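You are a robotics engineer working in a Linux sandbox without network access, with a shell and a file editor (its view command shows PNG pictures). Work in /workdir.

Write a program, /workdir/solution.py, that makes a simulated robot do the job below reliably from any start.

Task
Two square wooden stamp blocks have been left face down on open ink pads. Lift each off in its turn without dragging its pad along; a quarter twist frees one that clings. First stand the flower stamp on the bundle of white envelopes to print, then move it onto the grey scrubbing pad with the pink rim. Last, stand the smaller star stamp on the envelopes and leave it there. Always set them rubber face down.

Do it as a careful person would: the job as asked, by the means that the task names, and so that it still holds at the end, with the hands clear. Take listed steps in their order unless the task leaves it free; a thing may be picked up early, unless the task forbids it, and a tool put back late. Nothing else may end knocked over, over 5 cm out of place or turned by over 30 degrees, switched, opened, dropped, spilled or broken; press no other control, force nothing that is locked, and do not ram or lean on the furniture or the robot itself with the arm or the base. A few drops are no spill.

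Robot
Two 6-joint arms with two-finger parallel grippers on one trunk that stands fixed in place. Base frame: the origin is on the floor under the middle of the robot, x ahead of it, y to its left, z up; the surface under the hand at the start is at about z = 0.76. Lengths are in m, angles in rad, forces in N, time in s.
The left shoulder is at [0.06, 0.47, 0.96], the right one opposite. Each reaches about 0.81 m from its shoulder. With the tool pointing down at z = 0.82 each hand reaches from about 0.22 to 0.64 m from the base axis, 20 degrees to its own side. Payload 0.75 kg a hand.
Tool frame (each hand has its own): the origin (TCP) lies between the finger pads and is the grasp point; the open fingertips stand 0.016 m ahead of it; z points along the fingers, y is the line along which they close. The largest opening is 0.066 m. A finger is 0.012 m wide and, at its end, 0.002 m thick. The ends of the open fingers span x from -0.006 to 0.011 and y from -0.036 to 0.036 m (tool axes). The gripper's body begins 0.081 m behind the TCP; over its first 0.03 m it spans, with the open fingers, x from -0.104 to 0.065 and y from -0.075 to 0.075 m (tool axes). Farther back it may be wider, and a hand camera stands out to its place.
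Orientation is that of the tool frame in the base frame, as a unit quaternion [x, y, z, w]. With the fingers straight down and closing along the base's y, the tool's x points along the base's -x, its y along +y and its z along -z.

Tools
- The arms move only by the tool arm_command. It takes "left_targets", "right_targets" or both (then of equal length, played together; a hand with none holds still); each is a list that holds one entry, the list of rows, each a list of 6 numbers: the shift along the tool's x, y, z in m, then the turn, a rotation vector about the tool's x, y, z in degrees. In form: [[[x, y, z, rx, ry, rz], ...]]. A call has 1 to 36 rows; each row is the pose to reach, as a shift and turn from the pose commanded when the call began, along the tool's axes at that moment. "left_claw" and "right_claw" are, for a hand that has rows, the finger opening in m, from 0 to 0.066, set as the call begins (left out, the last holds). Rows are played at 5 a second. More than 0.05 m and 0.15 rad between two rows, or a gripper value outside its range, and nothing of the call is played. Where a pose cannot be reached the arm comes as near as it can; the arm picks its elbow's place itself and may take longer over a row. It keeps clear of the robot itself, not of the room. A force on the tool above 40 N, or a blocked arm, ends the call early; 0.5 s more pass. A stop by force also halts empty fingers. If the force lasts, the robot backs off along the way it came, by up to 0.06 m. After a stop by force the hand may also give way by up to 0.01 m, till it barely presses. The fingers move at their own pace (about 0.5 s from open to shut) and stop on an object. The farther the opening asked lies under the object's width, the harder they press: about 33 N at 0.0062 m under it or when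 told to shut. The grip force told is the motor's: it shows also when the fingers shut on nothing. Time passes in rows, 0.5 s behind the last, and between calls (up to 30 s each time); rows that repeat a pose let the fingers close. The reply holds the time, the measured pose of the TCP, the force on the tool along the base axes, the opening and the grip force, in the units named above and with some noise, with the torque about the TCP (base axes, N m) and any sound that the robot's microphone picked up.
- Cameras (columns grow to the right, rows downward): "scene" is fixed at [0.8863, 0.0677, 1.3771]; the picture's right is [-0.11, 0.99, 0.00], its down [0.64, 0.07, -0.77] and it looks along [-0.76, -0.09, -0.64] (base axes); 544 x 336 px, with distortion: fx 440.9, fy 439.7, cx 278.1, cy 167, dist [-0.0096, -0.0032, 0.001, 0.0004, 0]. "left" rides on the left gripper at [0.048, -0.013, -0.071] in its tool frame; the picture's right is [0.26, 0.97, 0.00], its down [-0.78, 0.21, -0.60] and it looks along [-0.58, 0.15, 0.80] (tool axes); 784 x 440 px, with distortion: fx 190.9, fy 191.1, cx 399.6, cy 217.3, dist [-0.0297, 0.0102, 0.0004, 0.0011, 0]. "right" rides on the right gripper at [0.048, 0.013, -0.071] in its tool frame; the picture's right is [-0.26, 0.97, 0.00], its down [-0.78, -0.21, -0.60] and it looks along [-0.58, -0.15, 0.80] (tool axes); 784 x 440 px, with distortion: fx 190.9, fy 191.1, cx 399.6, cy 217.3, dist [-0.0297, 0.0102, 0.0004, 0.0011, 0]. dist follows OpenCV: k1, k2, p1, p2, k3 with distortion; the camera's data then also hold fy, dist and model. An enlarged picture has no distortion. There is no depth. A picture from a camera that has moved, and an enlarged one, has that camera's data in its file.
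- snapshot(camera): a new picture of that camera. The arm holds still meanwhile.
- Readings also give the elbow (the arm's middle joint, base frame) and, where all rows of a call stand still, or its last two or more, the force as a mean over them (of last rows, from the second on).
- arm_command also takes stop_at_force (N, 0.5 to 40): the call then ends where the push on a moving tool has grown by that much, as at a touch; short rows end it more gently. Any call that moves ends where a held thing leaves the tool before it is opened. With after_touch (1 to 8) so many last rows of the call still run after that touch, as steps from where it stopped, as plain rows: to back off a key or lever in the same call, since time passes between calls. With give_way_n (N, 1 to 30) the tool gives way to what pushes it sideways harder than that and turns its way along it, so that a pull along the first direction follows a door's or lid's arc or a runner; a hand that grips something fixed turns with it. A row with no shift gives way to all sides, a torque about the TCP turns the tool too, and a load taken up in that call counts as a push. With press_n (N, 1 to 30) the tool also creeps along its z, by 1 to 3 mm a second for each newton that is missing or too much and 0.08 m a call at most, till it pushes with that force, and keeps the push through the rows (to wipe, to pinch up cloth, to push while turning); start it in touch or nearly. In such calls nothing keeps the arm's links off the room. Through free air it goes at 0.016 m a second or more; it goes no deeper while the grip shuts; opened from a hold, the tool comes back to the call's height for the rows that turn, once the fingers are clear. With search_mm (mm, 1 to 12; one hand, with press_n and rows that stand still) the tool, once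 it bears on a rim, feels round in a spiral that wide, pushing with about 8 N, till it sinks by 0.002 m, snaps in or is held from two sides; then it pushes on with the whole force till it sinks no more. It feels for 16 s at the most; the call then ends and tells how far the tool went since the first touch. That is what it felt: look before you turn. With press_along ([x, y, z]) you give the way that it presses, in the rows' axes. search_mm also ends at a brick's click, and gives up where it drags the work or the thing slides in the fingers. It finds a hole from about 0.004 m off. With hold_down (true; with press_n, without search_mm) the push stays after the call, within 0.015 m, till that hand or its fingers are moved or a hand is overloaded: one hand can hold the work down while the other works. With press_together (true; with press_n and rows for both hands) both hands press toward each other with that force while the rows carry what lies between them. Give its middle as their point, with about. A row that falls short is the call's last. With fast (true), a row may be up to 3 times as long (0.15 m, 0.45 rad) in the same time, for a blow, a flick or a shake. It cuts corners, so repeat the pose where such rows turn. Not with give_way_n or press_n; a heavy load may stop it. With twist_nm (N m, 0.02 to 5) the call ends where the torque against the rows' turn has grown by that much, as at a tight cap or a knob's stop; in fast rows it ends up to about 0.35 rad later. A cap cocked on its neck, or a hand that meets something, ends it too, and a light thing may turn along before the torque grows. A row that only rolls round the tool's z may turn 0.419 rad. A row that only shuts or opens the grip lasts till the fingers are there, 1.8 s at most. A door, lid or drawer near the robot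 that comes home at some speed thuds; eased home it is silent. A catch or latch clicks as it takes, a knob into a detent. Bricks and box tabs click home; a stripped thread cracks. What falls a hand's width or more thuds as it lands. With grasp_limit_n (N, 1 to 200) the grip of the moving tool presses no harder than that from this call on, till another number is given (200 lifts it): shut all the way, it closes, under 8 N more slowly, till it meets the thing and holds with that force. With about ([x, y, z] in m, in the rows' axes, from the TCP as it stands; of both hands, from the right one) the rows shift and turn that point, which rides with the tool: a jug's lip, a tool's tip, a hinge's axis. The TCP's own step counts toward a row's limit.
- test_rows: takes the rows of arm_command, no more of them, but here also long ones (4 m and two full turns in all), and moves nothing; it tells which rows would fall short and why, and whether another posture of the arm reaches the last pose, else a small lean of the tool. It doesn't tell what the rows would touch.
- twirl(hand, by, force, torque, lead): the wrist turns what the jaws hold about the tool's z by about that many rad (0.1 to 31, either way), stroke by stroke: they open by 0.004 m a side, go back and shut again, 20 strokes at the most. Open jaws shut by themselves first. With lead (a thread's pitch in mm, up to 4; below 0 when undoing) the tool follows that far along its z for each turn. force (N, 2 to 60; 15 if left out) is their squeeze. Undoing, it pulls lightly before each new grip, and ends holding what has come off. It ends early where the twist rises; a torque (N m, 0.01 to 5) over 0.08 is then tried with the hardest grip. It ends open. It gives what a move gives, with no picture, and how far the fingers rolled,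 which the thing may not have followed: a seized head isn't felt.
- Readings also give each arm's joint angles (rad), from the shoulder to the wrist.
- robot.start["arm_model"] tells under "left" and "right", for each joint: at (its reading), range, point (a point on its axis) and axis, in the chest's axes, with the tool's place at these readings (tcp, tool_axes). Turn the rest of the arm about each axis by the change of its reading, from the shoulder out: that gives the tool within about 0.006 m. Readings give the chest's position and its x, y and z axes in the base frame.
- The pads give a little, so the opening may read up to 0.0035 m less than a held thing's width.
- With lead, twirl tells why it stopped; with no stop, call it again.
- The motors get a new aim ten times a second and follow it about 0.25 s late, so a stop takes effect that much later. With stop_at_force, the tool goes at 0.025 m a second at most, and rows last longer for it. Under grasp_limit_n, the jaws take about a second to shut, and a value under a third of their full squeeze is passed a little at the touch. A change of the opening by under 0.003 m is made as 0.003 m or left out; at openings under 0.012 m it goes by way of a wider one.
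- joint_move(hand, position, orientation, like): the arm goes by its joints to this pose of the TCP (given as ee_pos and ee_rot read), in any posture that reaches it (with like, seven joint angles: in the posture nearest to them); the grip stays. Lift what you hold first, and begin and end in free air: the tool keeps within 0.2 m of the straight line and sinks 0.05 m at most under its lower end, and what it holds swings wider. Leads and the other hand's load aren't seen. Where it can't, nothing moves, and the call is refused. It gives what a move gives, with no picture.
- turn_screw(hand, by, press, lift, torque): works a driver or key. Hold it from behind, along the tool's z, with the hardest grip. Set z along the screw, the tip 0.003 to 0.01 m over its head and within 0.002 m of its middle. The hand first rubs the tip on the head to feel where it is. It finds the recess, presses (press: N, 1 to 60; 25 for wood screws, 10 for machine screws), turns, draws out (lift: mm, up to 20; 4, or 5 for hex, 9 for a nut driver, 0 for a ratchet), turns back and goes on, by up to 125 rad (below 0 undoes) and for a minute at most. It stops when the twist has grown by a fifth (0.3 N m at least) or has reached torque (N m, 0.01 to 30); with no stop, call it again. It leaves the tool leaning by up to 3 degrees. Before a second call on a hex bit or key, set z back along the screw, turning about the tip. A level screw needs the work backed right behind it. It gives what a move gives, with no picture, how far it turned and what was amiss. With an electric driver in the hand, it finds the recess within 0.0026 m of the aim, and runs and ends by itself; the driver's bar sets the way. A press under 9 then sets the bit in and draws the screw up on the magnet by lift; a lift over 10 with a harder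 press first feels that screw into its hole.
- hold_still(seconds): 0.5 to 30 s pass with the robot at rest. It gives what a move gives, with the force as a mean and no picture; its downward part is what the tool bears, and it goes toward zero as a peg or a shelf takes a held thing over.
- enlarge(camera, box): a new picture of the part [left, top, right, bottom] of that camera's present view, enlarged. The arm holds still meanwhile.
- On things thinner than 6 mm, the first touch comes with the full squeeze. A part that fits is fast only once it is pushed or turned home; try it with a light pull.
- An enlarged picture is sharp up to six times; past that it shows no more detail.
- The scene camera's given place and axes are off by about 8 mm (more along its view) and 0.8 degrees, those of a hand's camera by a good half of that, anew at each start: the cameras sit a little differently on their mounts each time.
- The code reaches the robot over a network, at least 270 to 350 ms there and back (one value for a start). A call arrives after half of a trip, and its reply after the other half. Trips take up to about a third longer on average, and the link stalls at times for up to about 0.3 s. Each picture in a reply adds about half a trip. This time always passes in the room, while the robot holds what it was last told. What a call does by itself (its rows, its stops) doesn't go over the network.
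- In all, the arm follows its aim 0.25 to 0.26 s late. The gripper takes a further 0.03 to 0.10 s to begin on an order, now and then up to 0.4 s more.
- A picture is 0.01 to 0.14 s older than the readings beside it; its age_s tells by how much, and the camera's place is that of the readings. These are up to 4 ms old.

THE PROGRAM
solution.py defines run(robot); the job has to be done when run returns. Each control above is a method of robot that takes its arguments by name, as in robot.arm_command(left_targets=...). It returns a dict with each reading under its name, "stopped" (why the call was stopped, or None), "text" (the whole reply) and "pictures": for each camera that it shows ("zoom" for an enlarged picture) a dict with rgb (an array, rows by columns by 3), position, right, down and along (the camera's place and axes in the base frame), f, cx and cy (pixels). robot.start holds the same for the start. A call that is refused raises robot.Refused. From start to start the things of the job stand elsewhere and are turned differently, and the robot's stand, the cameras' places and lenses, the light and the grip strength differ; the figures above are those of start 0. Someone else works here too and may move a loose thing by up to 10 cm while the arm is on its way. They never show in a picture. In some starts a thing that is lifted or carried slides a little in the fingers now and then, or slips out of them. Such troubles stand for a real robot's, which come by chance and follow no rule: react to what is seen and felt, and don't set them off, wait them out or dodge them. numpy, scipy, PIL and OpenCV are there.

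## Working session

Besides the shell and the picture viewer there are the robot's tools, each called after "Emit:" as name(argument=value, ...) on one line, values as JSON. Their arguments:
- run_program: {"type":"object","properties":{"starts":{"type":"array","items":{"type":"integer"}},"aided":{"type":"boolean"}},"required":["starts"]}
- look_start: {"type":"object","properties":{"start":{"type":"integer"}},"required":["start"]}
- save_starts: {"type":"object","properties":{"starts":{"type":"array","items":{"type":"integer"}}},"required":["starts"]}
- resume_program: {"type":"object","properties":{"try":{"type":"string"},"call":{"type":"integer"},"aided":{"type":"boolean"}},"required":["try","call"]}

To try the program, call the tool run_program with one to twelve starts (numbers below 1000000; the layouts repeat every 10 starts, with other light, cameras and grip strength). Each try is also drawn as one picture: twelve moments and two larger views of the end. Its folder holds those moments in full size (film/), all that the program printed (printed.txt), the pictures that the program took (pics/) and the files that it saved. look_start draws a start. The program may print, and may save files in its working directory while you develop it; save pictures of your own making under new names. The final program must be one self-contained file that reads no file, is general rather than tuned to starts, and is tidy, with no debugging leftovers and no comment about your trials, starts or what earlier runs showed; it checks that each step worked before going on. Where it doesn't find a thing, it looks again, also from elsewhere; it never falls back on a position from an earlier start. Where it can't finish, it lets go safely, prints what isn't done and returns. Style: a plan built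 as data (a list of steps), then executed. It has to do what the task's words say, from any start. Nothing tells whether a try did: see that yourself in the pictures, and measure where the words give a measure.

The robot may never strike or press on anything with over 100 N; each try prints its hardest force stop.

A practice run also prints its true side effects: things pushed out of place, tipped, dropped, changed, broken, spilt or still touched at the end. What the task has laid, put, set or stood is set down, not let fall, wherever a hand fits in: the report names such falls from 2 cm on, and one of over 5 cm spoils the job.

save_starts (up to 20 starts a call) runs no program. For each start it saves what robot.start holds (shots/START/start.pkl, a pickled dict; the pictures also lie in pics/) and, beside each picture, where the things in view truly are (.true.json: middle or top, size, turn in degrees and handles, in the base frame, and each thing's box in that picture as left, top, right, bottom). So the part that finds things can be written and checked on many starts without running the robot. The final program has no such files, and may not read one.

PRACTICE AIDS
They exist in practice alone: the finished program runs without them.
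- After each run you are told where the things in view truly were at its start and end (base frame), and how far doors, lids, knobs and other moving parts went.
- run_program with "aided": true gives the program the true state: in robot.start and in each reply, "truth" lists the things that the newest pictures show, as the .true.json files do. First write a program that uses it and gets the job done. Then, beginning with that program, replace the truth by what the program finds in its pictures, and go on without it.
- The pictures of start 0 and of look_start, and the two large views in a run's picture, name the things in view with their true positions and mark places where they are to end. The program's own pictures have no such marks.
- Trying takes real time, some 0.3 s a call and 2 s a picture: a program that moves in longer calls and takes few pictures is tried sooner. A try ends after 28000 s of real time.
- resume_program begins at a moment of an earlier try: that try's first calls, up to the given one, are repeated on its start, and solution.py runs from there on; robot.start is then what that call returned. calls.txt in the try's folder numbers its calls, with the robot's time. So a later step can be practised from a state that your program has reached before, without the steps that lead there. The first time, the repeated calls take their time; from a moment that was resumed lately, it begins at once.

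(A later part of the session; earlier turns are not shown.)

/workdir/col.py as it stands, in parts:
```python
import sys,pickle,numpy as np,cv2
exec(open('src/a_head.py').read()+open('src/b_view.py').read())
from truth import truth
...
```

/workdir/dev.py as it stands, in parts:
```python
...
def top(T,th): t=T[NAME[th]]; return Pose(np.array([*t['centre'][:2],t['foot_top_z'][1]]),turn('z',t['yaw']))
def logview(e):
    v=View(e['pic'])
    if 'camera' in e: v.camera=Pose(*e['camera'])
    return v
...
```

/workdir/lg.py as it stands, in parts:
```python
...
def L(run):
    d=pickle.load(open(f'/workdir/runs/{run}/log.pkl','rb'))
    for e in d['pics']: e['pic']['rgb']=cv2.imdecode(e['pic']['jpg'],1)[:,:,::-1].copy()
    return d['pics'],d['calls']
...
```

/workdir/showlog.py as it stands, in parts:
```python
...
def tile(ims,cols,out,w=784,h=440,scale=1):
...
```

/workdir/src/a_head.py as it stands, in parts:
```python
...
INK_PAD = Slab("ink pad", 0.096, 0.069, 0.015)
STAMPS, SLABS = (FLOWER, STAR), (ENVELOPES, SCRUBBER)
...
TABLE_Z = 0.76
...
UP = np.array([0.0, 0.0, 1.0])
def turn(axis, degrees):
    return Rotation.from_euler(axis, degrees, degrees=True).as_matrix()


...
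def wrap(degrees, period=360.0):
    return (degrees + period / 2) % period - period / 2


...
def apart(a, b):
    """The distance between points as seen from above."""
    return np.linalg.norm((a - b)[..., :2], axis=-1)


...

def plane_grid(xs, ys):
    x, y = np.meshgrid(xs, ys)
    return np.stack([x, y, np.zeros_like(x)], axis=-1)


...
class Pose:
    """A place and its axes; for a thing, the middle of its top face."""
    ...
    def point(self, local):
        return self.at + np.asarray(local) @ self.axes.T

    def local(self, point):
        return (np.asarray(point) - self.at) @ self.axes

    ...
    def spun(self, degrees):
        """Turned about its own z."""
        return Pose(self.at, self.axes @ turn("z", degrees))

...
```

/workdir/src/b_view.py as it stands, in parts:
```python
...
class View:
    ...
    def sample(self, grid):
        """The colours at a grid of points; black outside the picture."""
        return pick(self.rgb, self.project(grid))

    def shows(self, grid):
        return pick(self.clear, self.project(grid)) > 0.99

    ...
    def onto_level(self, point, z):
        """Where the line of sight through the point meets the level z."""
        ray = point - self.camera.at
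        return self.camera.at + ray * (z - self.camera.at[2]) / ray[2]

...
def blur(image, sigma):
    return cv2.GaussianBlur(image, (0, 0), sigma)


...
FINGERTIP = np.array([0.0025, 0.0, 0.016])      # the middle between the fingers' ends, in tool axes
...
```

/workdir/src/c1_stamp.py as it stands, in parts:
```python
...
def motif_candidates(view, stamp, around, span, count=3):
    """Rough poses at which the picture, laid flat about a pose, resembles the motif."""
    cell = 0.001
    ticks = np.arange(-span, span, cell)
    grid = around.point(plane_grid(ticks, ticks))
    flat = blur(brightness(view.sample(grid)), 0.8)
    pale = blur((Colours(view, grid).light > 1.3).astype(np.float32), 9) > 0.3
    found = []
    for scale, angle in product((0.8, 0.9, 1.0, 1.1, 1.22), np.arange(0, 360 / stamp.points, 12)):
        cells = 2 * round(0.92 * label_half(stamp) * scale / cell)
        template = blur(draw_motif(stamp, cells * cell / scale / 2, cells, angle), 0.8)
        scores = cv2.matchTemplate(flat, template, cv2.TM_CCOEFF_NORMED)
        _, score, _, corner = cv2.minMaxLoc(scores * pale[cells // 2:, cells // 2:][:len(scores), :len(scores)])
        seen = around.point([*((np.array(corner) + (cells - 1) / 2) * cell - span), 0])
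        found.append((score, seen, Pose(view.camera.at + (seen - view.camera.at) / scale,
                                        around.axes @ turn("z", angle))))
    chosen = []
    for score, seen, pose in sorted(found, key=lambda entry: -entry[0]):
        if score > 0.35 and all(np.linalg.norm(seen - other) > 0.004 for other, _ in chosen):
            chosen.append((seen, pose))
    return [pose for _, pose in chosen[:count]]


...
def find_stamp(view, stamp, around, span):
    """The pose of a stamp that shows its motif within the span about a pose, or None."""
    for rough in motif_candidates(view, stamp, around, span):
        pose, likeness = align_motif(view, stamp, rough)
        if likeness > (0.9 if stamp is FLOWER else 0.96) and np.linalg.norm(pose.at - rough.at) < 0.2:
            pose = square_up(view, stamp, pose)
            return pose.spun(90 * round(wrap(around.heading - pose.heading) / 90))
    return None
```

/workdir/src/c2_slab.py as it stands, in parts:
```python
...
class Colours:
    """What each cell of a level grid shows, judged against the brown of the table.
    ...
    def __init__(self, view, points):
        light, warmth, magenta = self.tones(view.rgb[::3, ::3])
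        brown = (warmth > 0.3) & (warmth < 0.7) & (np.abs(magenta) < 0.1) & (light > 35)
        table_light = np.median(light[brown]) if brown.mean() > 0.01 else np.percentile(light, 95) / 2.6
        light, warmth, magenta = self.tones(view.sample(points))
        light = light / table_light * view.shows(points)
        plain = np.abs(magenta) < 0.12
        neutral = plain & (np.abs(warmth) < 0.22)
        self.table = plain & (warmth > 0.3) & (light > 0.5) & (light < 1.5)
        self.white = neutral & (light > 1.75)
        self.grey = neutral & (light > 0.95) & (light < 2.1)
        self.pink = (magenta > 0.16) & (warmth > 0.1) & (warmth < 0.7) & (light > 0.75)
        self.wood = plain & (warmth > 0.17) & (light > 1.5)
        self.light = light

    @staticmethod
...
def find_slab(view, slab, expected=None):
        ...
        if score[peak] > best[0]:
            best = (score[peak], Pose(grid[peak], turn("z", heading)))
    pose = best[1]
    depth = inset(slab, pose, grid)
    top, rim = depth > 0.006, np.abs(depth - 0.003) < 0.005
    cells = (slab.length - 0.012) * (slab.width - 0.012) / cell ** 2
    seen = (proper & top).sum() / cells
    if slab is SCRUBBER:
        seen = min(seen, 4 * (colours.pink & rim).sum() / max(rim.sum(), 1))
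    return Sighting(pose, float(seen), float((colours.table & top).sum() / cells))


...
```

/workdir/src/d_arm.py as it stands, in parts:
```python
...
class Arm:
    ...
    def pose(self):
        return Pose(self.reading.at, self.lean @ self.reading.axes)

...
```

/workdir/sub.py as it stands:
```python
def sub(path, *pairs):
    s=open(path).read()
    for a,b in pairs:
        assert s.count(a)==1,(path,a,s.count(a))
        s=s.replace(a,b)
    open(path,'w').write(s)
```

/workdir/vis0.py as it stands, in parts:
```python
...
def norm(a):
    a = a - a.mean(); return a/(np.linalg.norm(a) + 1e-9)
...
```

```bash
cd /workdir && python3 - <<'EOF'
from sub import sub
sub('src/c1_stamp.py',
('''    pale = blur((Colours(view, grid).light > 1.3).astype(np.float32), 9) > 0.3
''','''    mean = blur(flat, 9)
    patterned = (blur(flat ** 2, 9) - mean ** 2 > (0.07 * mean) ** 2) & (blur(Colours(view, grid).light, 9) > 0.65)
'''),
('scores * pale[','scores * patterned['))
sub('src/c2_slab.py',('light = light / table_light * view.shows(points)','light = light / np.float32(table_light) * view.shows(points)'))
EOF
cat > t10.py <<'EOF'
from lg import *
bad=0;n=0
for run in sorted(glob.glob('runs/009*')):
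    P,C=L(run[5:]); out=[]
    for i,e in enumerate(P):
        if 'sight' in e['tag'] or 'load' in e['tag']:
            v=logview(e); h=e['cam']; S=e['state']; tool=Pose(np.array(S[h+'_ee_pos']),e['lean']@Rotation.from_quat(S[h+'_ee_rot']).as_matrix())
            st=min(STAMPS,key=lambda s:apart(top(e['truth'],s).at,tool.at)); t=top(e['truth'],st)
            p=find_stamp(v,st,t,.04 if 'load' in e['tag'] else .12); n+=1
            if p is None: bad+=1; out.append(f'[{i} none]'); continue
            if 'load' in e['tag']:
                tips=p.local(tool.point([FINGERTIP+[x,y*st.side/2,0] for x in (-.0051,.0051) for y in (-1,1)]))
                out.append(f"{h[0]}{tool.slope-180:.0f}:{(tips[:,2].min()+.024)*1e3:.1f}/{(p.at-t.at)[2]*1e3:.0f}")
    print(run[9:],*out)
print(bad,n)
EOF
python3 t10.py
```

```text
start11 l-0:4.6/1 l-0:4.2/1 l-0:4.2/2 r-14:3.9/2 l-10:6.0/1 l-10:6.1/2 l-9:7.8/2
start12 l-0:7.5/1 l-0:7.6/1 l-0:7.1/1 l-0:7.6/1 r-14:0.2/1 r-14:0.5/1 l-10:6.4/4 l-10:6.6/4 l-10:7.3/1 l-9:6.1/2
start14 l-1:6.8/1 l-1:6.5/2 l-0:6.6/1 l-1:6.4/1 r-4:6.5/-2 r-4:6.6/-2 l-10:6.7/3 l-11:6.4/4 l-10:7.0/2 l-10:7.3/2
start15 l-0:5.8/-2 l-1:5.9/-2 l-0:5.8/-2 r-29:3.5/4 r-29:3.5/4 l-15:5.2/-1 l-15:5.2/-2 l-14:5.3/-3
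start16 l-0:4.9/-1 l-0:4.7/-1 l-0:4.7/-1 r-14:4.9/-2 l-10:4.6/-1 l-10:4.7/-1 l-10:4.4/-2
start18 l-0:5.4/-1 l-0:4.9/-0 l-1:10.1/-1 r-34:5.8/-2 r-34:8.3/-4 l-10:4.3/-0 l-10:3.7/-0 l-9:6.1/-1
start19 l-1:4.3/1 l-1:12.5/1
start7 l-0:5.5/-1 l-0:4.7/-0 l-0:5.0/-0 l-0:5.0/0 r-33:4.1/2
0 140
```

```bash
cd /workdir && python3 - <<'EOF'
from sub import sub
sub('src/a_head.py',
('''def plane_grid(''','''def tool_tilt(pose):
    forward = np.cross(pose.axes[:, 1], UP)
    return float(np.degrees(np.arctan2(pose.axes[:, 2] @ forward, -pose.axes[2, 2])))


def plane_grid('''))
sub('src/c2_slab.py',
('''        self.wood = plain & (warmth > 0.17) & (light > 1.5)
        self.light = light
''','''        self.warm = plain & (warmth > 0.17)
        self.wood = self.warm & (light > 1.5)
        self.light, self.magenta = light, magenta
'''),
('seen = min(seen, 4 *','seen = min(2 * seen, 4 *'))
sub('src/c1_stamp.py',
('''            return pose.spun(90 * round(wrap(around.heading - pose.heading) / 90))
    return None
''','''            return max((pose.spun(90 * k) for k in range(4)), key=lambda top: top.axes[:, 0] @ around.axes[:, 0])
    return None


# ---------------------------------------------------------------- finding a stamp that has tipped over

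RUBBER = 0.004      # the thickness of the red rubber and its backing


def find_tipped(view, stamp, near, span):
    """The pose, with its x upward, of a stamp that stands on a side near this point, or None.

    Seen from above it is a bar of pale wood with a red strip along the rubber face.
    """
    wood, half = stamp.height - RUBBER, stamp.side / 2
    upper = np.array([(half, y, z) for y in np.linspace(2e-3 - half, half - 2e-3, 7) for z in (-2e-3, -wood / 2, 2e-3 - wood)])
    long, short = np.linspace(-0.8, 0.8, 5) * half, np.linspace(-0.8, -0.2, 5) * wood
    outline = np.array([(half, y, z) for z in (2e-3, -wood - 2e-3) for y in long]
                       + [(half, y, z) for y in (-half - 2e-3, half + 2e-3) for z in short])
    strips = np.array([(half - 0.002, y, z) for z in (1e-3 - stamp.height, -4e-3 - stamp.height) for y in long])
    probes = np.vstack([upper, outline, outline * [-1, 1, 1], strips])

    def marks(places, heading):
        """For each place: by how much the bar's four edges stand out, and its red strip."""
        colours = Colours(view, places[:, None] + probes @ on_side(heading).T)
        pale = np.log(np.clip(colours.light * colours.warm, 0.6, 2.5))
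        inside, high, low = np.split(pale[:, :-len(strips)], [len(upper), len(upper) + len(outline)], axis=1)
        edges = inside.mean(axis=1, keepdims=True) - np.minimum(high, low).reshape(-1, 4, 5).mean(axis=2)
        red = np.clip(colours.magenta[:, -len(strips):], 0, 0.3).reshape(-1, 2, 5).mean(axis=2)
        return edges, red[:, 0] - red[:, 1]

    def best(centres, reach, step, headings):
        ticks = np.arange(-reach, reach + step / 2, step)
        places = np.vstack([centre + plane_grid(ticks, ticks).reshape(-1, 3) for centre in centres])
        fits = []
        for heading in headings:
            edges, red = marks(places, heading)
            scores = edges.mean(axis=1) + edges.min(axis=1) + red
            k = scores.argmax()
            fits.append((scores[k], places[k], heading, edges[k].min(), red[k]))
        return max(fits, key=lambda fit: fit[0])[1:]

    levels = (TABLE_Z + half, TABLE_Z + INK_PAD.height + half)
    place, heading, _, _ = best([np.array([*near[:2], levels[0]])], span, 0.003, range(0, 360, 12))
    place, heading, _, _ = best([view.onto_level(place + half * UP, z + half) - half * UP for z in levels], 0.008, 0.001,
                                [heading + flip + change for flip in (0, 180) for change in range(-12, 13, 3)])
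    ...


def on_side(heading):
    """The axes of a stamp that stands on a side, with its motif facing the heading."""
    return turn("z", heading) @ np.array([[0.0, 0.0, 1.0], [0.0, -1.0, 0.0], [1.0, 0.0, 0.0]])
'''))
EOF
python3 - <<'EOF'
import sys; sys.path.insert(0,'/workdir')
import os; os.chdir('/workdir')
from lg import *
P,C=L('009_start19'); ims=[]
c=np.array([.428,.068,.806])
for i,e in enumerate(P[15:75],15):
    v=logview(e)
    if v.shows(c[None,None]).all():
        res=v.focal[0]/np.linalg.norm(v.camera.at-c)/1e3
        if res>2.5 and e['cam']!='scene':
            G=Pose(c,turn('z',-66)).point(plane_grid(*[np.arange(-.04,.04,.0003)]*2)); im=v.sample(G).astype(np.uint8)
            if im.mean()>50: ims.append(im); print(i,e['cam'],round(res,1),(v.camera.at-c).round(2),end='; ')
tile(ims[:6],6,'view/t.png',267,267)
EOF
```

```text
32 left 2.8 [-0.06  0.03  0.29]; 37 left 2.7 [-0.11  0.03  0.24]; 38 left 3.1 [-0.11  0.03  0.24]; 43 left 2.6 [-0.01  0.06  0.22]; 50 right 2.6 [-0.01 -0.19  0.21]; 54 left 2.7 [-0.13  0.05  0.23]; 55 left 3.1 [-0.13  0.05  0.23]; 60 right 2.8 [-0.14 -0.18  0.22]; 61 right 3.1 [-0.14 -0.18  0.22]; 
```

View /workdir/view/t.png

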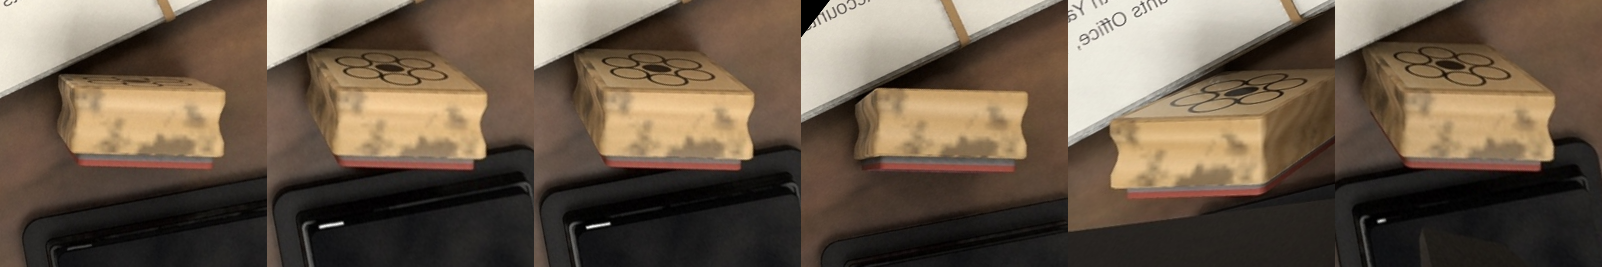

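```bash
cd /workdir && ls && wc -l src/* && cat src/a_head.py src/b_view.py
```

```text
build.sh
cal0.py
col.py
dev.py
fing0.py
fing1.py
fing2.py
fing3.py
kin0.py
lag.py
lg.py
lib0.py
lib1.py
mont.py
mounts.py
old
pics
rect0.py
rect1.py
runs
shots
showlog.py
solution.py
src
start0
sub.py
t1.py
t10.py
t2.py
t3.py
t4.py
t5.py
t6.py
t7.py
t8.py
t9.py
truth.py
view
vis0.py
  184 src/a_head.py
  112 src/b_view.py
  157 src/c1_stamp.py
  109 src/c2_slab.py
  213 src/d_arm.py
  156 src/e_hand.py
  292 src/f_job.py
   75 src/x_exp1.py
   38 src/x_spy.py
 1336 total
"""Print with two rubber stamps and put them away.

The flower stamp goes from its ink pad onto the envelopes and from there onto the
scrubbing pad; the star stamp goes from its ink pad onto the envelopes.

The arms' readings are several millimetres and degrees off, so every grasp and every
set-down is aimed with the camera of the hand that does it. Lengths are in metres,
headings and tilts in degrees, joint angles in radians.
"""
from dataclasses import dataclass
from itertools import product

import cv2
import numpy as np
from scipy.spatial.transform import Rotation


# ---------------------------------------------------------------- the job

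@dataclass(frozen=True)
class Stamp:
    name: str
    side: float
    points: int             # how often the motif on its top repeats in a full turn
    height: float = 0.024


@dataclass(frozen=True)
class Slab:
    name: str
    length: float
    width: float
    height: float = 0.014


@dataclass(frozen=True)
class Step:
    stamp: Stamp
    onto: Slab
    aside: float = 0.0      # how far left of the slab's middle, so that two prints keep apart

    def __str__(self):
        return f"stand the {self.stamp.name} on the {self.onto.name}"


FLOWER = Stamp("flower stamp", 0.046, 6)
STAR = Stamp("star stamp", 0.038, 5)
ENVELOPES = Slab("envelopes", 0.224, 0.114)
SCRUBBER = Slab("scrubbing pad", 0.135, 0.095)
INK_PAD = Slab("ink pad", 0.096, 0.069, 0.015)
STAMPS, SLABS = (FLOWER, STAR), (ENVELOPES, SCRUBBER)

PLAN = [
    Step(FLOWER, ENVELOPES, aside=-0.02),
    Step(FLOWER, SCRUBBER),
    Step(STAR, ENVELOPES, aside=0.015),
]

TABLE_Z = 0.76
WORK_AREA = ((0.14, 0.68), (-0.42, 0.42))


class Setback(Exception):
    """A step went wrong in a way that a fresh attempt may mend."""


# ---------------------------------------------------------------- geometry

UP = np.array([0.0, 0.0, 1.0])


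def turn(axis, degrees):
    return Rotation.from_euler(axis, degrees, degrees=True).as_matrix()


def rotvec(matrix):
    return Rotation.from_matrix(matrix).as_rotvec()


def from_rotvec(vector):
    return cv2.Rodrigues(np.asarray(vector, float))[0]


def orthonormal(matrix):
    u, _, vt = np.linalg.svd(matrix)
    return u @ vt


def wrap(degrees, period=360.0):
    return (degrees + period / 2) % period - period / 2


def bearing(vector):
    return float(np.degrees(np.arctan2(vector[1], vector[0])))


def apart(a, b):
    """The distance between points as seen from above."""
    return np.linalg.norm((a - b)[..., :2], axis=-1)


def levelling(normal, most=180.0):
    """The shortest rotation, of at most so many degrees, toward making this direction point up."""
    axis, angle = np.cross(normal, UP), np.arccos(np.clip(normal[2], -1, 1))
    return from_rotvec(axis / max(np.linalg.norm(axis), 1e-9) * min(angle, np.radians(most)))


def tool_axes(heading, tilt):
    """Fingers down, then swung forward by the tilt toward the heading."""
    return turn("z", heading) @ turn("y", -tilt) @ np.diag([-1.0, 1.0, -1.0])


def tool_heading(pose):
    return bearing(np.cross(pose.axes[:, 1], UP))


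def tool_tilt(pose):
    forward = np.cross(pose.axes[:, 1], UP)
    return float(np.degrees(np.arctan2(pose.axes[:, 2] @ forward, -pose.axes[2, 2])))


def plane_grid(xs, ys):
    x, y = np.meshgrid(xs, ys)
    return np.stack([x, y, np.zeros_like(x)], axis=-1)


@dataclass
class Pose:
    """A place and its axes; for a thing, the middle of its top face."""
    at: np.ndarray
    axes: np.ndarray

    def __matmul__(self, other):
        return Pose(self.point(other.at), self.axes @ other.axes)

    def inverse(self):
        return Pose(-self.axes.T @ self.at, self.axes.T)

    def point(self, local):
        return self.at + np.asarray(local) @ self.axes.T

    def local(self, point):
        return (np.asarray(point) - self.at) @ self.axes

    def shifted(self, shift):
        return Pose(self.at + shift, self.axes)

    def raised(self, height):
        return self.shifted(height * UP)

    def turned(self, rotation, about):
        return Pose(about + rotation @ (self.at - about), rotation @ self.axes)

    def spun(self, degrees):
        """Turned about its own z."""
        return Pose(self.at, self.axes @ turn("z", degrees))

    def towards(self, other, step, angle):
        """Even steps along the straight way to the other pose, which is the last."""
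        shift, spin = other.at - self.at, rotvec(other.axes @ self.axes.T)
        count = int(np.ceil(max(np.linalg.norm(shift) / step, np.linalg.norm(spin) / angle, 1)))
        return [Pose(self.at + shift * k / count, from_rotvec(spin * k / count) @ self.axes)
                for k in range(1, count + 1)]

    @property
    def heading(self):
        return bearing(self.axes[:, 0])

    @property
    def slope(self):
        return float(np.degrees(np.arccos(np.clip(self.axes[2, 2], -1, 1))))


def block_corners(stamp, top, margin=0.0):
    half = stamp.side / 2 + margin
    return top.point(list(product((-half, half), (-half, half), (-stamp.height - margin, margin))))


def inset(slab, pose, points):
    """How far points lie inside the outline of a slab in this pose."""
    local = np.abs(pose.local(points))
    return np.minimum(slab.length / 2 - local[..., 0], slab.width / 2 - local[..., 1])


# ---------------------------------------------------------------- pictures

class View:
    """A picture together with the pose and lens of its camera."""

    def __init__(self, picture):
        self.rgb = picture["rgb"].astype(np.float32)
        self.size = np.array(self.rgb.shape[1::-1])
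        self.clear = np.ones(self.rgb.shape[:2], np.float32)
        self.camera = Pose(np.array(picture["position"], float),
                           orthonormal(np.column_stack([picture["right"], picture["down"], picture["along"]])))
        self.focal = np.array([picture["f"], picture.get("fy", picture["f"])])
        self.centre = np.array([picture["cx"], picture["cy"]])
        self.distortion = picture.get("dist", np.zeros(5))

    def project(self, points):
        local = self.camera.local(points)
        depth = np.maximum(local[..., 2], 1e-6)
        x, y = local[..., 0] / depth, local[..., 1] / depth
        k1, k2, p1, p2, k3 = self.distortion
        r2 = np.minimum(x * x + y * y, 9.0)
        radial = 1 + r2 * (k1 + r2 * (k2 + r2 * k3))
        pixels = np.stack([x * radial + 2 * p1 * x * y + p2 * (r2 + 2 * x * x),
                           y * radial + 2 * p2 * x * y + p1 * (r2 + 2 * y * y)], axis=-1)
        pixels = np.clip(pixels * self.focal + self.centre, -1e4, 1e4)
        return np.where(depth[..., None] > 0.01, pixels, -1e4)

    def sample(self, grid):
        """The colours at a grid of points; black outside the picture."""
        return pick(self.rgb, self.project(grid))

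    def shows(self, grid):
        return pick(self.clear, self.project(grid)) > 0.99

    def hide(self, corners):
        """Mark the part of the picture which a body with these corners covers."""
        pixels = self.project(corners).astype(np.int32)
        if np.abs(pixels).max() < 1e4:
            cv2.fillConvexPoly(self.clear, cv2.convexHull(pixels), 0.0)

    def onto_level(self, point, z):
        """Where the line of sight through the point meets the level z."""
        ray = point - self.camera.at
        return self.camera.at + ray * (z - self.camera.at[2]) / ray[2]

    def box_around(self, point, radius):
        """The part of the picture to enlarge in order to see this spot."""
        half = radius * self.focal[0] / max(self.camera.local(point)[2], 0.03)
        half = np.clip(half * self.size / self.size[1], self.size / 12, self.size / 2)
        middle = np.clip(self.project(point), half, self.size - half)
        return [int(v) for v in (*(middle - half), *(middle + half))]


def pick(image, pixels):
    pixels = pixels.astype(np.float32)
    return cv2.remap(image, pixels[..., 0], pixels[..., 1], cv2.INTER_LINEAR)


def blur(image, sigma):
    return cv2.GaussianBlur(image, (0, 0), sigma)


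def brightness(rgb):
    return rgb[..., :2].mean(axis=-1)


# ---------------------------------------------------------------- the fingers in their own camera

OPEN = 0.066
FINGERTIP = np.array([0.0025, 0.0, 0.016])      # the middle between the fingers' ends, in tool axes


def finger_edges():
    """Points on the six edges that outline the open fingertips, and the edges' directions."""
    corners = np.array([[0.0091, 0.0104, -0.02], [0.0051, 0.0024, 0], [0.0051, 0.0004, 0],
                        [-0.0051, 0.0004, 0], [-0.0091, 0.0004, -0.02]]) + [0, OPEN / 2, 0]
    along = np.linspace(0.1, 0.9, 12)[:, None]
    points, directions = [], []
    for side, first in product((-1, 1), (0, 2, 3)):
        start, end = FINGERTIP + corners[first:first + 2] * [1, side, 1]
        points.append(start + along * (end - start))
        directions.append(np.tile(side * (start - end), (len(along), 1)))
    return np.vstack(points), np.vstack(directions)


def find_mount(view, tool, silhouette):
    """How far a hand's camera sits from its given place, in tool axes.

    That is the shift which lays the fingertips' outline over their dark shape in the
    silhouette. None if one of the edges does not stand out against what lies behind it.
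    """
    points, directions = finger_edges()
    points, directions = tool.point(points), directions @ tool.axes.T
    tangents = view.project(points + 0.01 * directions) - view.project(points)
    millimetre = view.focal[0] / 100
    outward = millimetre * tangents[:, ::-1] * [1, -1] / np.linalg.norm(tangents, axis=1, keepdims=True)
    light = np.log(silhouette + 15)

    def contrast(shifts, reach):
        pixels = view.project(points - (shifts @ view.camera.axes.T)[:, None])
        image = blur(light, 0.6 * reach * millimetre)
        return np.clip(pick(image, pixels + reach * outward) - pick(image, pixels - reach * outward), -0.7, 0.7)

    best = np.zeros(3)
    for spans, step, reach in (((0.016, 0.016, 0.03), 0.0015, 1.5), ((0.003,) * 3, 0.0004, 0.6),
                               ((0.0008,) * 3, 0.0001, 0.4)):
        shifts = best + np.array(list(product(*(np.arange(-span, span + 1e-9, step) for span in spans))))
        best = shifts[contrast(shifts, reach).mean(axis=1).argmax()]
    edges = contrast(best[None], 0.8).reshape(6, -1).mean(axis=1)
    return tool.axes.T @ view.camera.axes @ best if edges.min() > 0.3 else None
```

```bash
cd /workdir && cat src/c2_slab.py src/c1_stamp.py
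```

```text
# ---------------------------------------------------------------- finding things by their colours

class Colours:
    """What each cell of a level grid shows, judged against the brown of the table.

    A cell in none of the classes is hidden by the robot or lies outside the picture.
    """

    def __init__(self, view, points):
        light, warmth, magenta = self.tones(view.rgb[::3, ::3])
        brown = (warmth > 0.3) & (warmth < 0.7) & (np.abs(magenta) < 0.1) & (light > 35)
        table_light = np.median(light[brown]) if brown.mean() > 0.01 else np.percentile(light, 95) / 2.6
        light, warmth, magenta = self.tones(view.sample(points))
        light = light / np.float32(table_light) * view.shows(points)
        plain = np.abs(magenta) < 0.12
        neutral = plain & (np.abs(warmth) < 0.22)
        self.table = plain & (warmth > 0.3) & (light > 0.5) & (light < 1.5)
        self.white = neutral & (light > 1.75)
        self.grey = neutral & (light > 0.95) & (light < 2.1)
        self.pink = (magenta > 0.16) & (warmth > 0.1) & (warmth < 0.7) & (light > 0.75)
        self.warm = plain & (warmth > 0.17)
        self.wood = self.warm & (light > 1.5)
        self.light, self.magenta = light, magenta

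    @staticmethod
    def tones(rgb):
        red, green, blue = np.moveaxis(np.log(rgb + 2), -1, 0)
        return rgb.mean(axis=-1), red - blue, (red + blue) / 2 - green


def work_grid(cell, z):
    (x0, x1), (y0, y1) = WORK_AREA
    return plane_grid(np.arange(x0, x1, cell), np.arange(y0, y1, cell)) + z * UP


def wooden_spots(view):
    """Where the picture shows patches of pale wood, the most stamp-like first."""
    cell = 0.002
    grid = work_grid(cell, TABLE_Z + INK_PAD.height + FLOWER.height)
    wood = cv2.morphologyEx(Colours(view, grid).wood.astype(np.uint8), cv2.MORPH_CLOSE, np.ones((5, 5)))
    count, labels = cv2.connectedComponents(cv2.morphologyEx(wood, cv2.MORPH_OPEN, np.ones((5, 5))))
    spots = []
    for label in range(1, count):
        cells = grid[labels == label]
        narrow, wide = np.sqrt(12 * np.linalg.eigvalsh(np.cov(cells[:, :2].T)))
        if narrow > 0.012 and wide < 0.11:
            spots.append((abs(narrow - 0.042) + abs(wide - 0.048), cells.mean(axis=0)))
    return [at for _, at in sorted(spots, key=lambda spot: spot[0])]


@dataclass
class Sighting:
    pose: Pose
    seen: float         # the share of the slab's top that shows its proper colour
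    wrong: float        # the share of it that shows bare table


def find_slab(view, slab, expected=None):
    """The likeliest pose of the envelopes or the scrubbing pad, which may be partly hidden.

    Where the picture leaves the pose open, it keeps close to the expected one.
    """
    cell = 0.003
    grid = work_grid(cell, TABLE_Z + slab.height)
    colours = Colours(view, grid)
    if slab is ENVELOPES:
        proper = colours.white
        evidence = (proper - 3.0 * colours.table, proper - 3.0 * colours.table, -2.0 * proper)
    else:
        proper = colours.grey
        evidence = (0.5 * proper - 3.0 * colours.table - 2.0 * colours.pink - 1.0 * (colours.light > 2.2),
                    6.0 * colours.pink - 3.0 * colours.table - 1.0 * proper, 0.5 * colours.table)
    evidence = [layer.astype(np.float32) for layer in evidence]
    reach = int(np.hypot(slab.length, slab.width) / 2 / cell) + 6
    offsets = plane_grid(*[np.arange(-reach, reach + 1) * cell] * 2)
    best = (-np.inf, None)
    for heading in np.arange(0, 180, 3.0):
        depth = inset(slab, Pose(np.zeros(3), turn("z", heading)), offsets)
        zones = [np.clip((depth - low) / cell + 0.5, 0, 1) - np.clip((depth - high) / cell + 0.5, 0, 1)
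                 for low, high in ((0.006, 1.0), (0.0, 0.006), (-0.012, 0.0))]
        score = sum(cv2.filter2D(layer, -1, zone.astype(np.float32), borderType=cv2.BORDER_CONSTANT)
                    for layer, zone in zip(evidence, zones))
        if expected is not None:
            score -= 400 * apart(grid, expected.at)
            score -= 0.3 * abs(wrap(heading - expected.heading, 180))
        peak = np.unravel_index(score.argmax(), score.shape)
        if score[peak] > best[0]:
            best = (score[peak], Pose(grid[peak], turn("z", heading)))
    pose = best[1]
    depth = inset(slab, pose, grid)
    top, rim = depth > 0.006, np.abs(depth - 0.003) < 0.005
    cells = (slab.length - 0.012) * (slab.width - 0.012) / cell ** 2
    seen = (proper & top).sum() / cells
    if slab is SCRUBBER:
        seen = min(2 * seen, 4 * (colours.pink & rim).sum() / max(rim.sum(), 1))
    return Sighting(pose, float(seen), float((colours.table & top).sum() / cells))


def pad_came_along(before, after, top):
    """Whether the ink pad under a stamp has risen with the hand between two of its pictures."""
    ticks = np.arange(-0.07, 0.07, 0.001)
    spots = plane_grid(ticks, ticks) + [*top.at[:2], TABLE_Z + 0.005]
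    carried = (after.camera @ before.camera.inverse()).point(spots)
    usable = before.shows(spots) & after.shows(spots) & after.shows(carried)
    table = Colours(before, spots).table
    if_it_stayed, if_it_came = ((usable & (Colours(after, grid).table != table)).sum() for grid in (spots, carried))
    return if_it_came < if_it_stayed


# ---------------------------------------------------------------- finding a stamp by its motif

def draw_motif(stamp, half, cells, angle=0.0):
    """The picture on the stamp's top, dark on light, over a square of that half size."""
    ticks = ((np.arange(4 * cells) + 0.5) / (2 * cells) - 1) * half
    x, y = np.meshgrid(ticks, ticks)
    radius, sector = np.hypot(x, y), np.pi / stamp.points
    phase = np.abs((np.arctan2(y, x) - np.radians(angle) + sector) % (2 * sector) - sector)
    x, y = radius * np.cos(phase), radius * np.sin(phase)
    if stamp is FLOWER:
        ink = (radius < 0.00455) | (np.abs(np.hypot(x - 0.0119, y) - 0.00565) < 0.0005)
    else:
        tip, notch = 0.01525, 0.0065
        ink = (x - tip) * notch * np.sin(sector) + y * (tip - notch * np.cos(sector)) < 0
    return cv2.resize((~ink).astype(np.float32), (cells, cells), interpolation=cv2.INTER_AREA)


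def label_half(stamp):
    return stamp.side / 2 - 0.0033


def motif_candidates(view, stamp, around, span, count=3):
    """Rough poses at which the picture, laid flat about a pose, resembles the motif."""
    cell = 0.001
    ticks = np.arange(-span, span, cell)
    grid = around.point(plane_grid(ticks, ticks))
    flat = blur(brightness(view.sample(grid)), 0.8)
    mean = blur(flat, 9)
    patterned = (blur(flat ** 2, 9) - mean ** 2 > (0.07 * mean) ** 2) & (blur(Colours(view, grid).light, 9) > 0.65)
    found = []
    for scale, angle in product((0.8, 0.9, 1.0, 1.1, 1.22), np.arange(0, 360 / stamp.points, 12)):
        cells = 2 * round(0.92 * label_half(stamp) * scale / cell)
        template = blur(draw_motif(stamp, cells * cell / scale / 2, cells, angle), 0.8)
        scores = cv2.matchTemplate(flat, template, cv2.TM_CCOEFF_NORMED)
        _, score, _, corner = cv2.minMaxLoc(scores * patterned[cells // 2:, cells // 2:][:len(scores), :len(scores)])
        seen = around.point([*((np.array(corner) + (cells - 1) / 2) * cell - span), 0])
        found.append((score, seen, Pose(view.camera.at + (seen - view.camera.at) / scale,
                                        around.axes @ turn("z", angle))))
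    chosen = []
    for score, seen, pose in sorted(found, key=lambda entry: -entry[0]):
        if score > 0.35 and all(np.linalg.norm(seen - other) > 0.004 for other, _ in chosen):
            chosen.append((seen, pose))
    return [pose for _, pose in chosen[:count]]


def align_motif(view, stamp, pose):
    """Refine all six freedoms of a rough pose; gives the pose and its likeness, up to 1."""
    cells, half = 64, label_half(stamp)
    ticks = ((np.arange(cells) + 0.5) / cells * 2 - 1) * half
    grid = plane_grid(ticks, ticks)
    disc = np.linalg.norm(grid, axis=-1) < half
    motif, first_axes = draw_motif(stamp, half, cells), pose.axes
    units = np.array([1e-4] * 3 + [6e-3] * 3)
    grey = brightness(view.rgb)

    def detail(image, sigma):
        image = blur(image, sigma)
        values = (image - blur(image, 9))[disc]
        return (values - values.mean()) / (values.std() * np.sqrt(values.size) + 1e-9)

    def nudged(change):
        return Pose(pose.at + change[:3], from_rotvec(change[3:]) @ pose.axes)

    for sigma, stiffness in ((2.5, 0.3), (1.0, 0.03)):
        wanted = detail(motif, sigma)

        def misfit(trial):
            seen = detail(pick(grey, view.project(trial.point(grid))), sigma)
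            return np.r_[seen - wanted, stiffness * trial.axes[:, 2] @ first_axes[:, :2]]

        for _ in range(15):
            slopes = np.column_stack([(misfit(nudged(unit)) - misfit(nudged(-unit))) / 2 for unit in np.diag(units)])
            step = -np.linalg.solve(slopes.T @ slopes + 1e-6 * np.eye(6), slopes.T @ misfit(pose))
            pose = nudged(step * units)
            if np.abs(step).max() < 0.1:
                break
    return pose, 1 - float((misfit(pose)[:-2] ** 2).sum()) / 2


def square_up(view, stamp, pose):
    """Of the turns that leave the motif the same, take the one whose square fits the block."""
    along = np.linspace(-0.42, 0.42, 15) * stamp.side

    def outline_contrast(axes):
        total = 0.0
        for quarter in range(4):
            strips = plane_grid(along, stamp.side / 2 + np.array([-0.003, 0.002]))
            inner, outer = np.log(view.sample(Pose(pose.at, axes @ turn("z", 90 * quarter)).point(strips)) + 15)
            yellower = (inner - outer) @ [0.5, 0.5, -1.0]
            total += np.clip(np.abs(inner - outer).mean(axis=-1) + 2 * np.abs(yellower), 0, 0.6).mean()
            total -= np.abs(inner - np.median(inner, axis=0)).mean()
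        return total

    turns = [pose.axes @ turn("z", 360 / stamp.points * k) for k in range(stamp.points)]
    return Pose(pose.at, max(turns, key=outline_contrast))


def find_stamp(view, stamp, around, span):
    """The pose of a stamp that shows its motif within the span about a pose, or None."""
    for rough in motif_candidates(view, stamp, around, span):
        pose, likeness = align_motif(view, stamp, rough)
        if likeness > (0.9 if stamp is FLOWER else 0.96) and np.linalg.norm(pose.at - rough.at) < 0.2:
            pose = square_up(view, stamp, pose)
            return max((pose.spun(90 * k) for k in range(4)), key=lambda top: top.axes[:, 0] @ around.axes[:, 0])
    return None


# ---------------------------------------------------------------- finding a stamp that has tipped over

RUBBER = 0.004      # the thickness of the red rubber and its backing


def find_tipped(view, stamp, near, span):
    """The pose, with its x upward, of a stamp that stands on a side near this point, or None.

    Seen from above it is a bar of pale wood with a red strip along the rubber face.
    """
    wood, half = stamp.height - RUBBER, stamp.side / 2
    upper = np.array([(half, y, z) for y in np.linspace(2e-3 - half, half - 2e-3, 7) for z in (-2e-3, -wood / 2, 2e-3 - wood)])
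    long, short = np.linspace(-0.8, 0.8, 5) * half, np.linspace(-0.8, -0.2, 5) * wood
    outline = np.array([(half, y, z) for z in (2e-3, -wood - 2e-3) for y in long]
                       + [(half, y, z) for y in (-half - 2e-3, half + 2e-3) for z in short])
    strips = np.array([(half - 0.002, y, z) for z in (1e-3 - stamp.height, -4e-3 - stamp.height) for y in long])
    probes = np.vstack([upper, outline, outline * [-1, 1, 1], strips])

    def marks(places, heading):
        """For each place: by how much the bar's four edges stand out, and its red strip."""
        colours = Colours(view, places[:, None] + probes @ on_side(heading).T)
        pale = np.log(np.clip(colours.light * colours.warm, 0.6, 2.5))
        inside, high, low = np.split(pale[:, :-len(strips)], [len(upper), len(upper) + len(outline)], axis=1)
        edges = inside.mean(axis=1, keepdims=True) - np.minimum(high, low).reshape(-1, 4, 5).mean(axis=2)
        red = np.clip(colours.magenta[:, -len(strips):], 0, 0.3).reshape(-1, 2, 5).mean(axis=2)
        return edges, red[:, 0] - red[:, 1]

    def best(centres, reach, step, headings):
        ticks = np.arange(-reach, reach + step / 2, step)
        places = np.vstack([centre + plane_grid(ticks, ticks).reshape(-1, 3) for centre in centres])
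        fits = []
        for heading in headings:
            edges, red = marks(places, heading)
            scores = edges.mean(axis=1) + edges.min(axis=1) + red
            k = scores.argmax()
            fits.append((scores[k], places[k], heading, edges[k].min(), red[k]))
        return max(fits, key=lambda fit: fit[0])[1:]

    levels = (TABLE_Z + half, TABLE_Z + INK_PAD.height + half)
    place, heading, _, _ = best([np.array([*near[:2], levels[0]])], span, 0.003, range(0, 360, 12))
    place, heading, _, _ = best([view.onto_level(place + half * UP, z + half) - half * UP for z in levels], 0.008, 0.001,
                                [heading + flip + change for flip in (0, 180) for change in range(-12, 13, 3)])
    ...


def on_side(heading):
    """The axes of a stamp that stands on a side, with its motif facing the heading."""
    return turn("z", heading) @ np.array([[0.0, 0.0, 1.0], [0.0, -1.0, 0.0], [1.0, 0.0, 0.0]])
```

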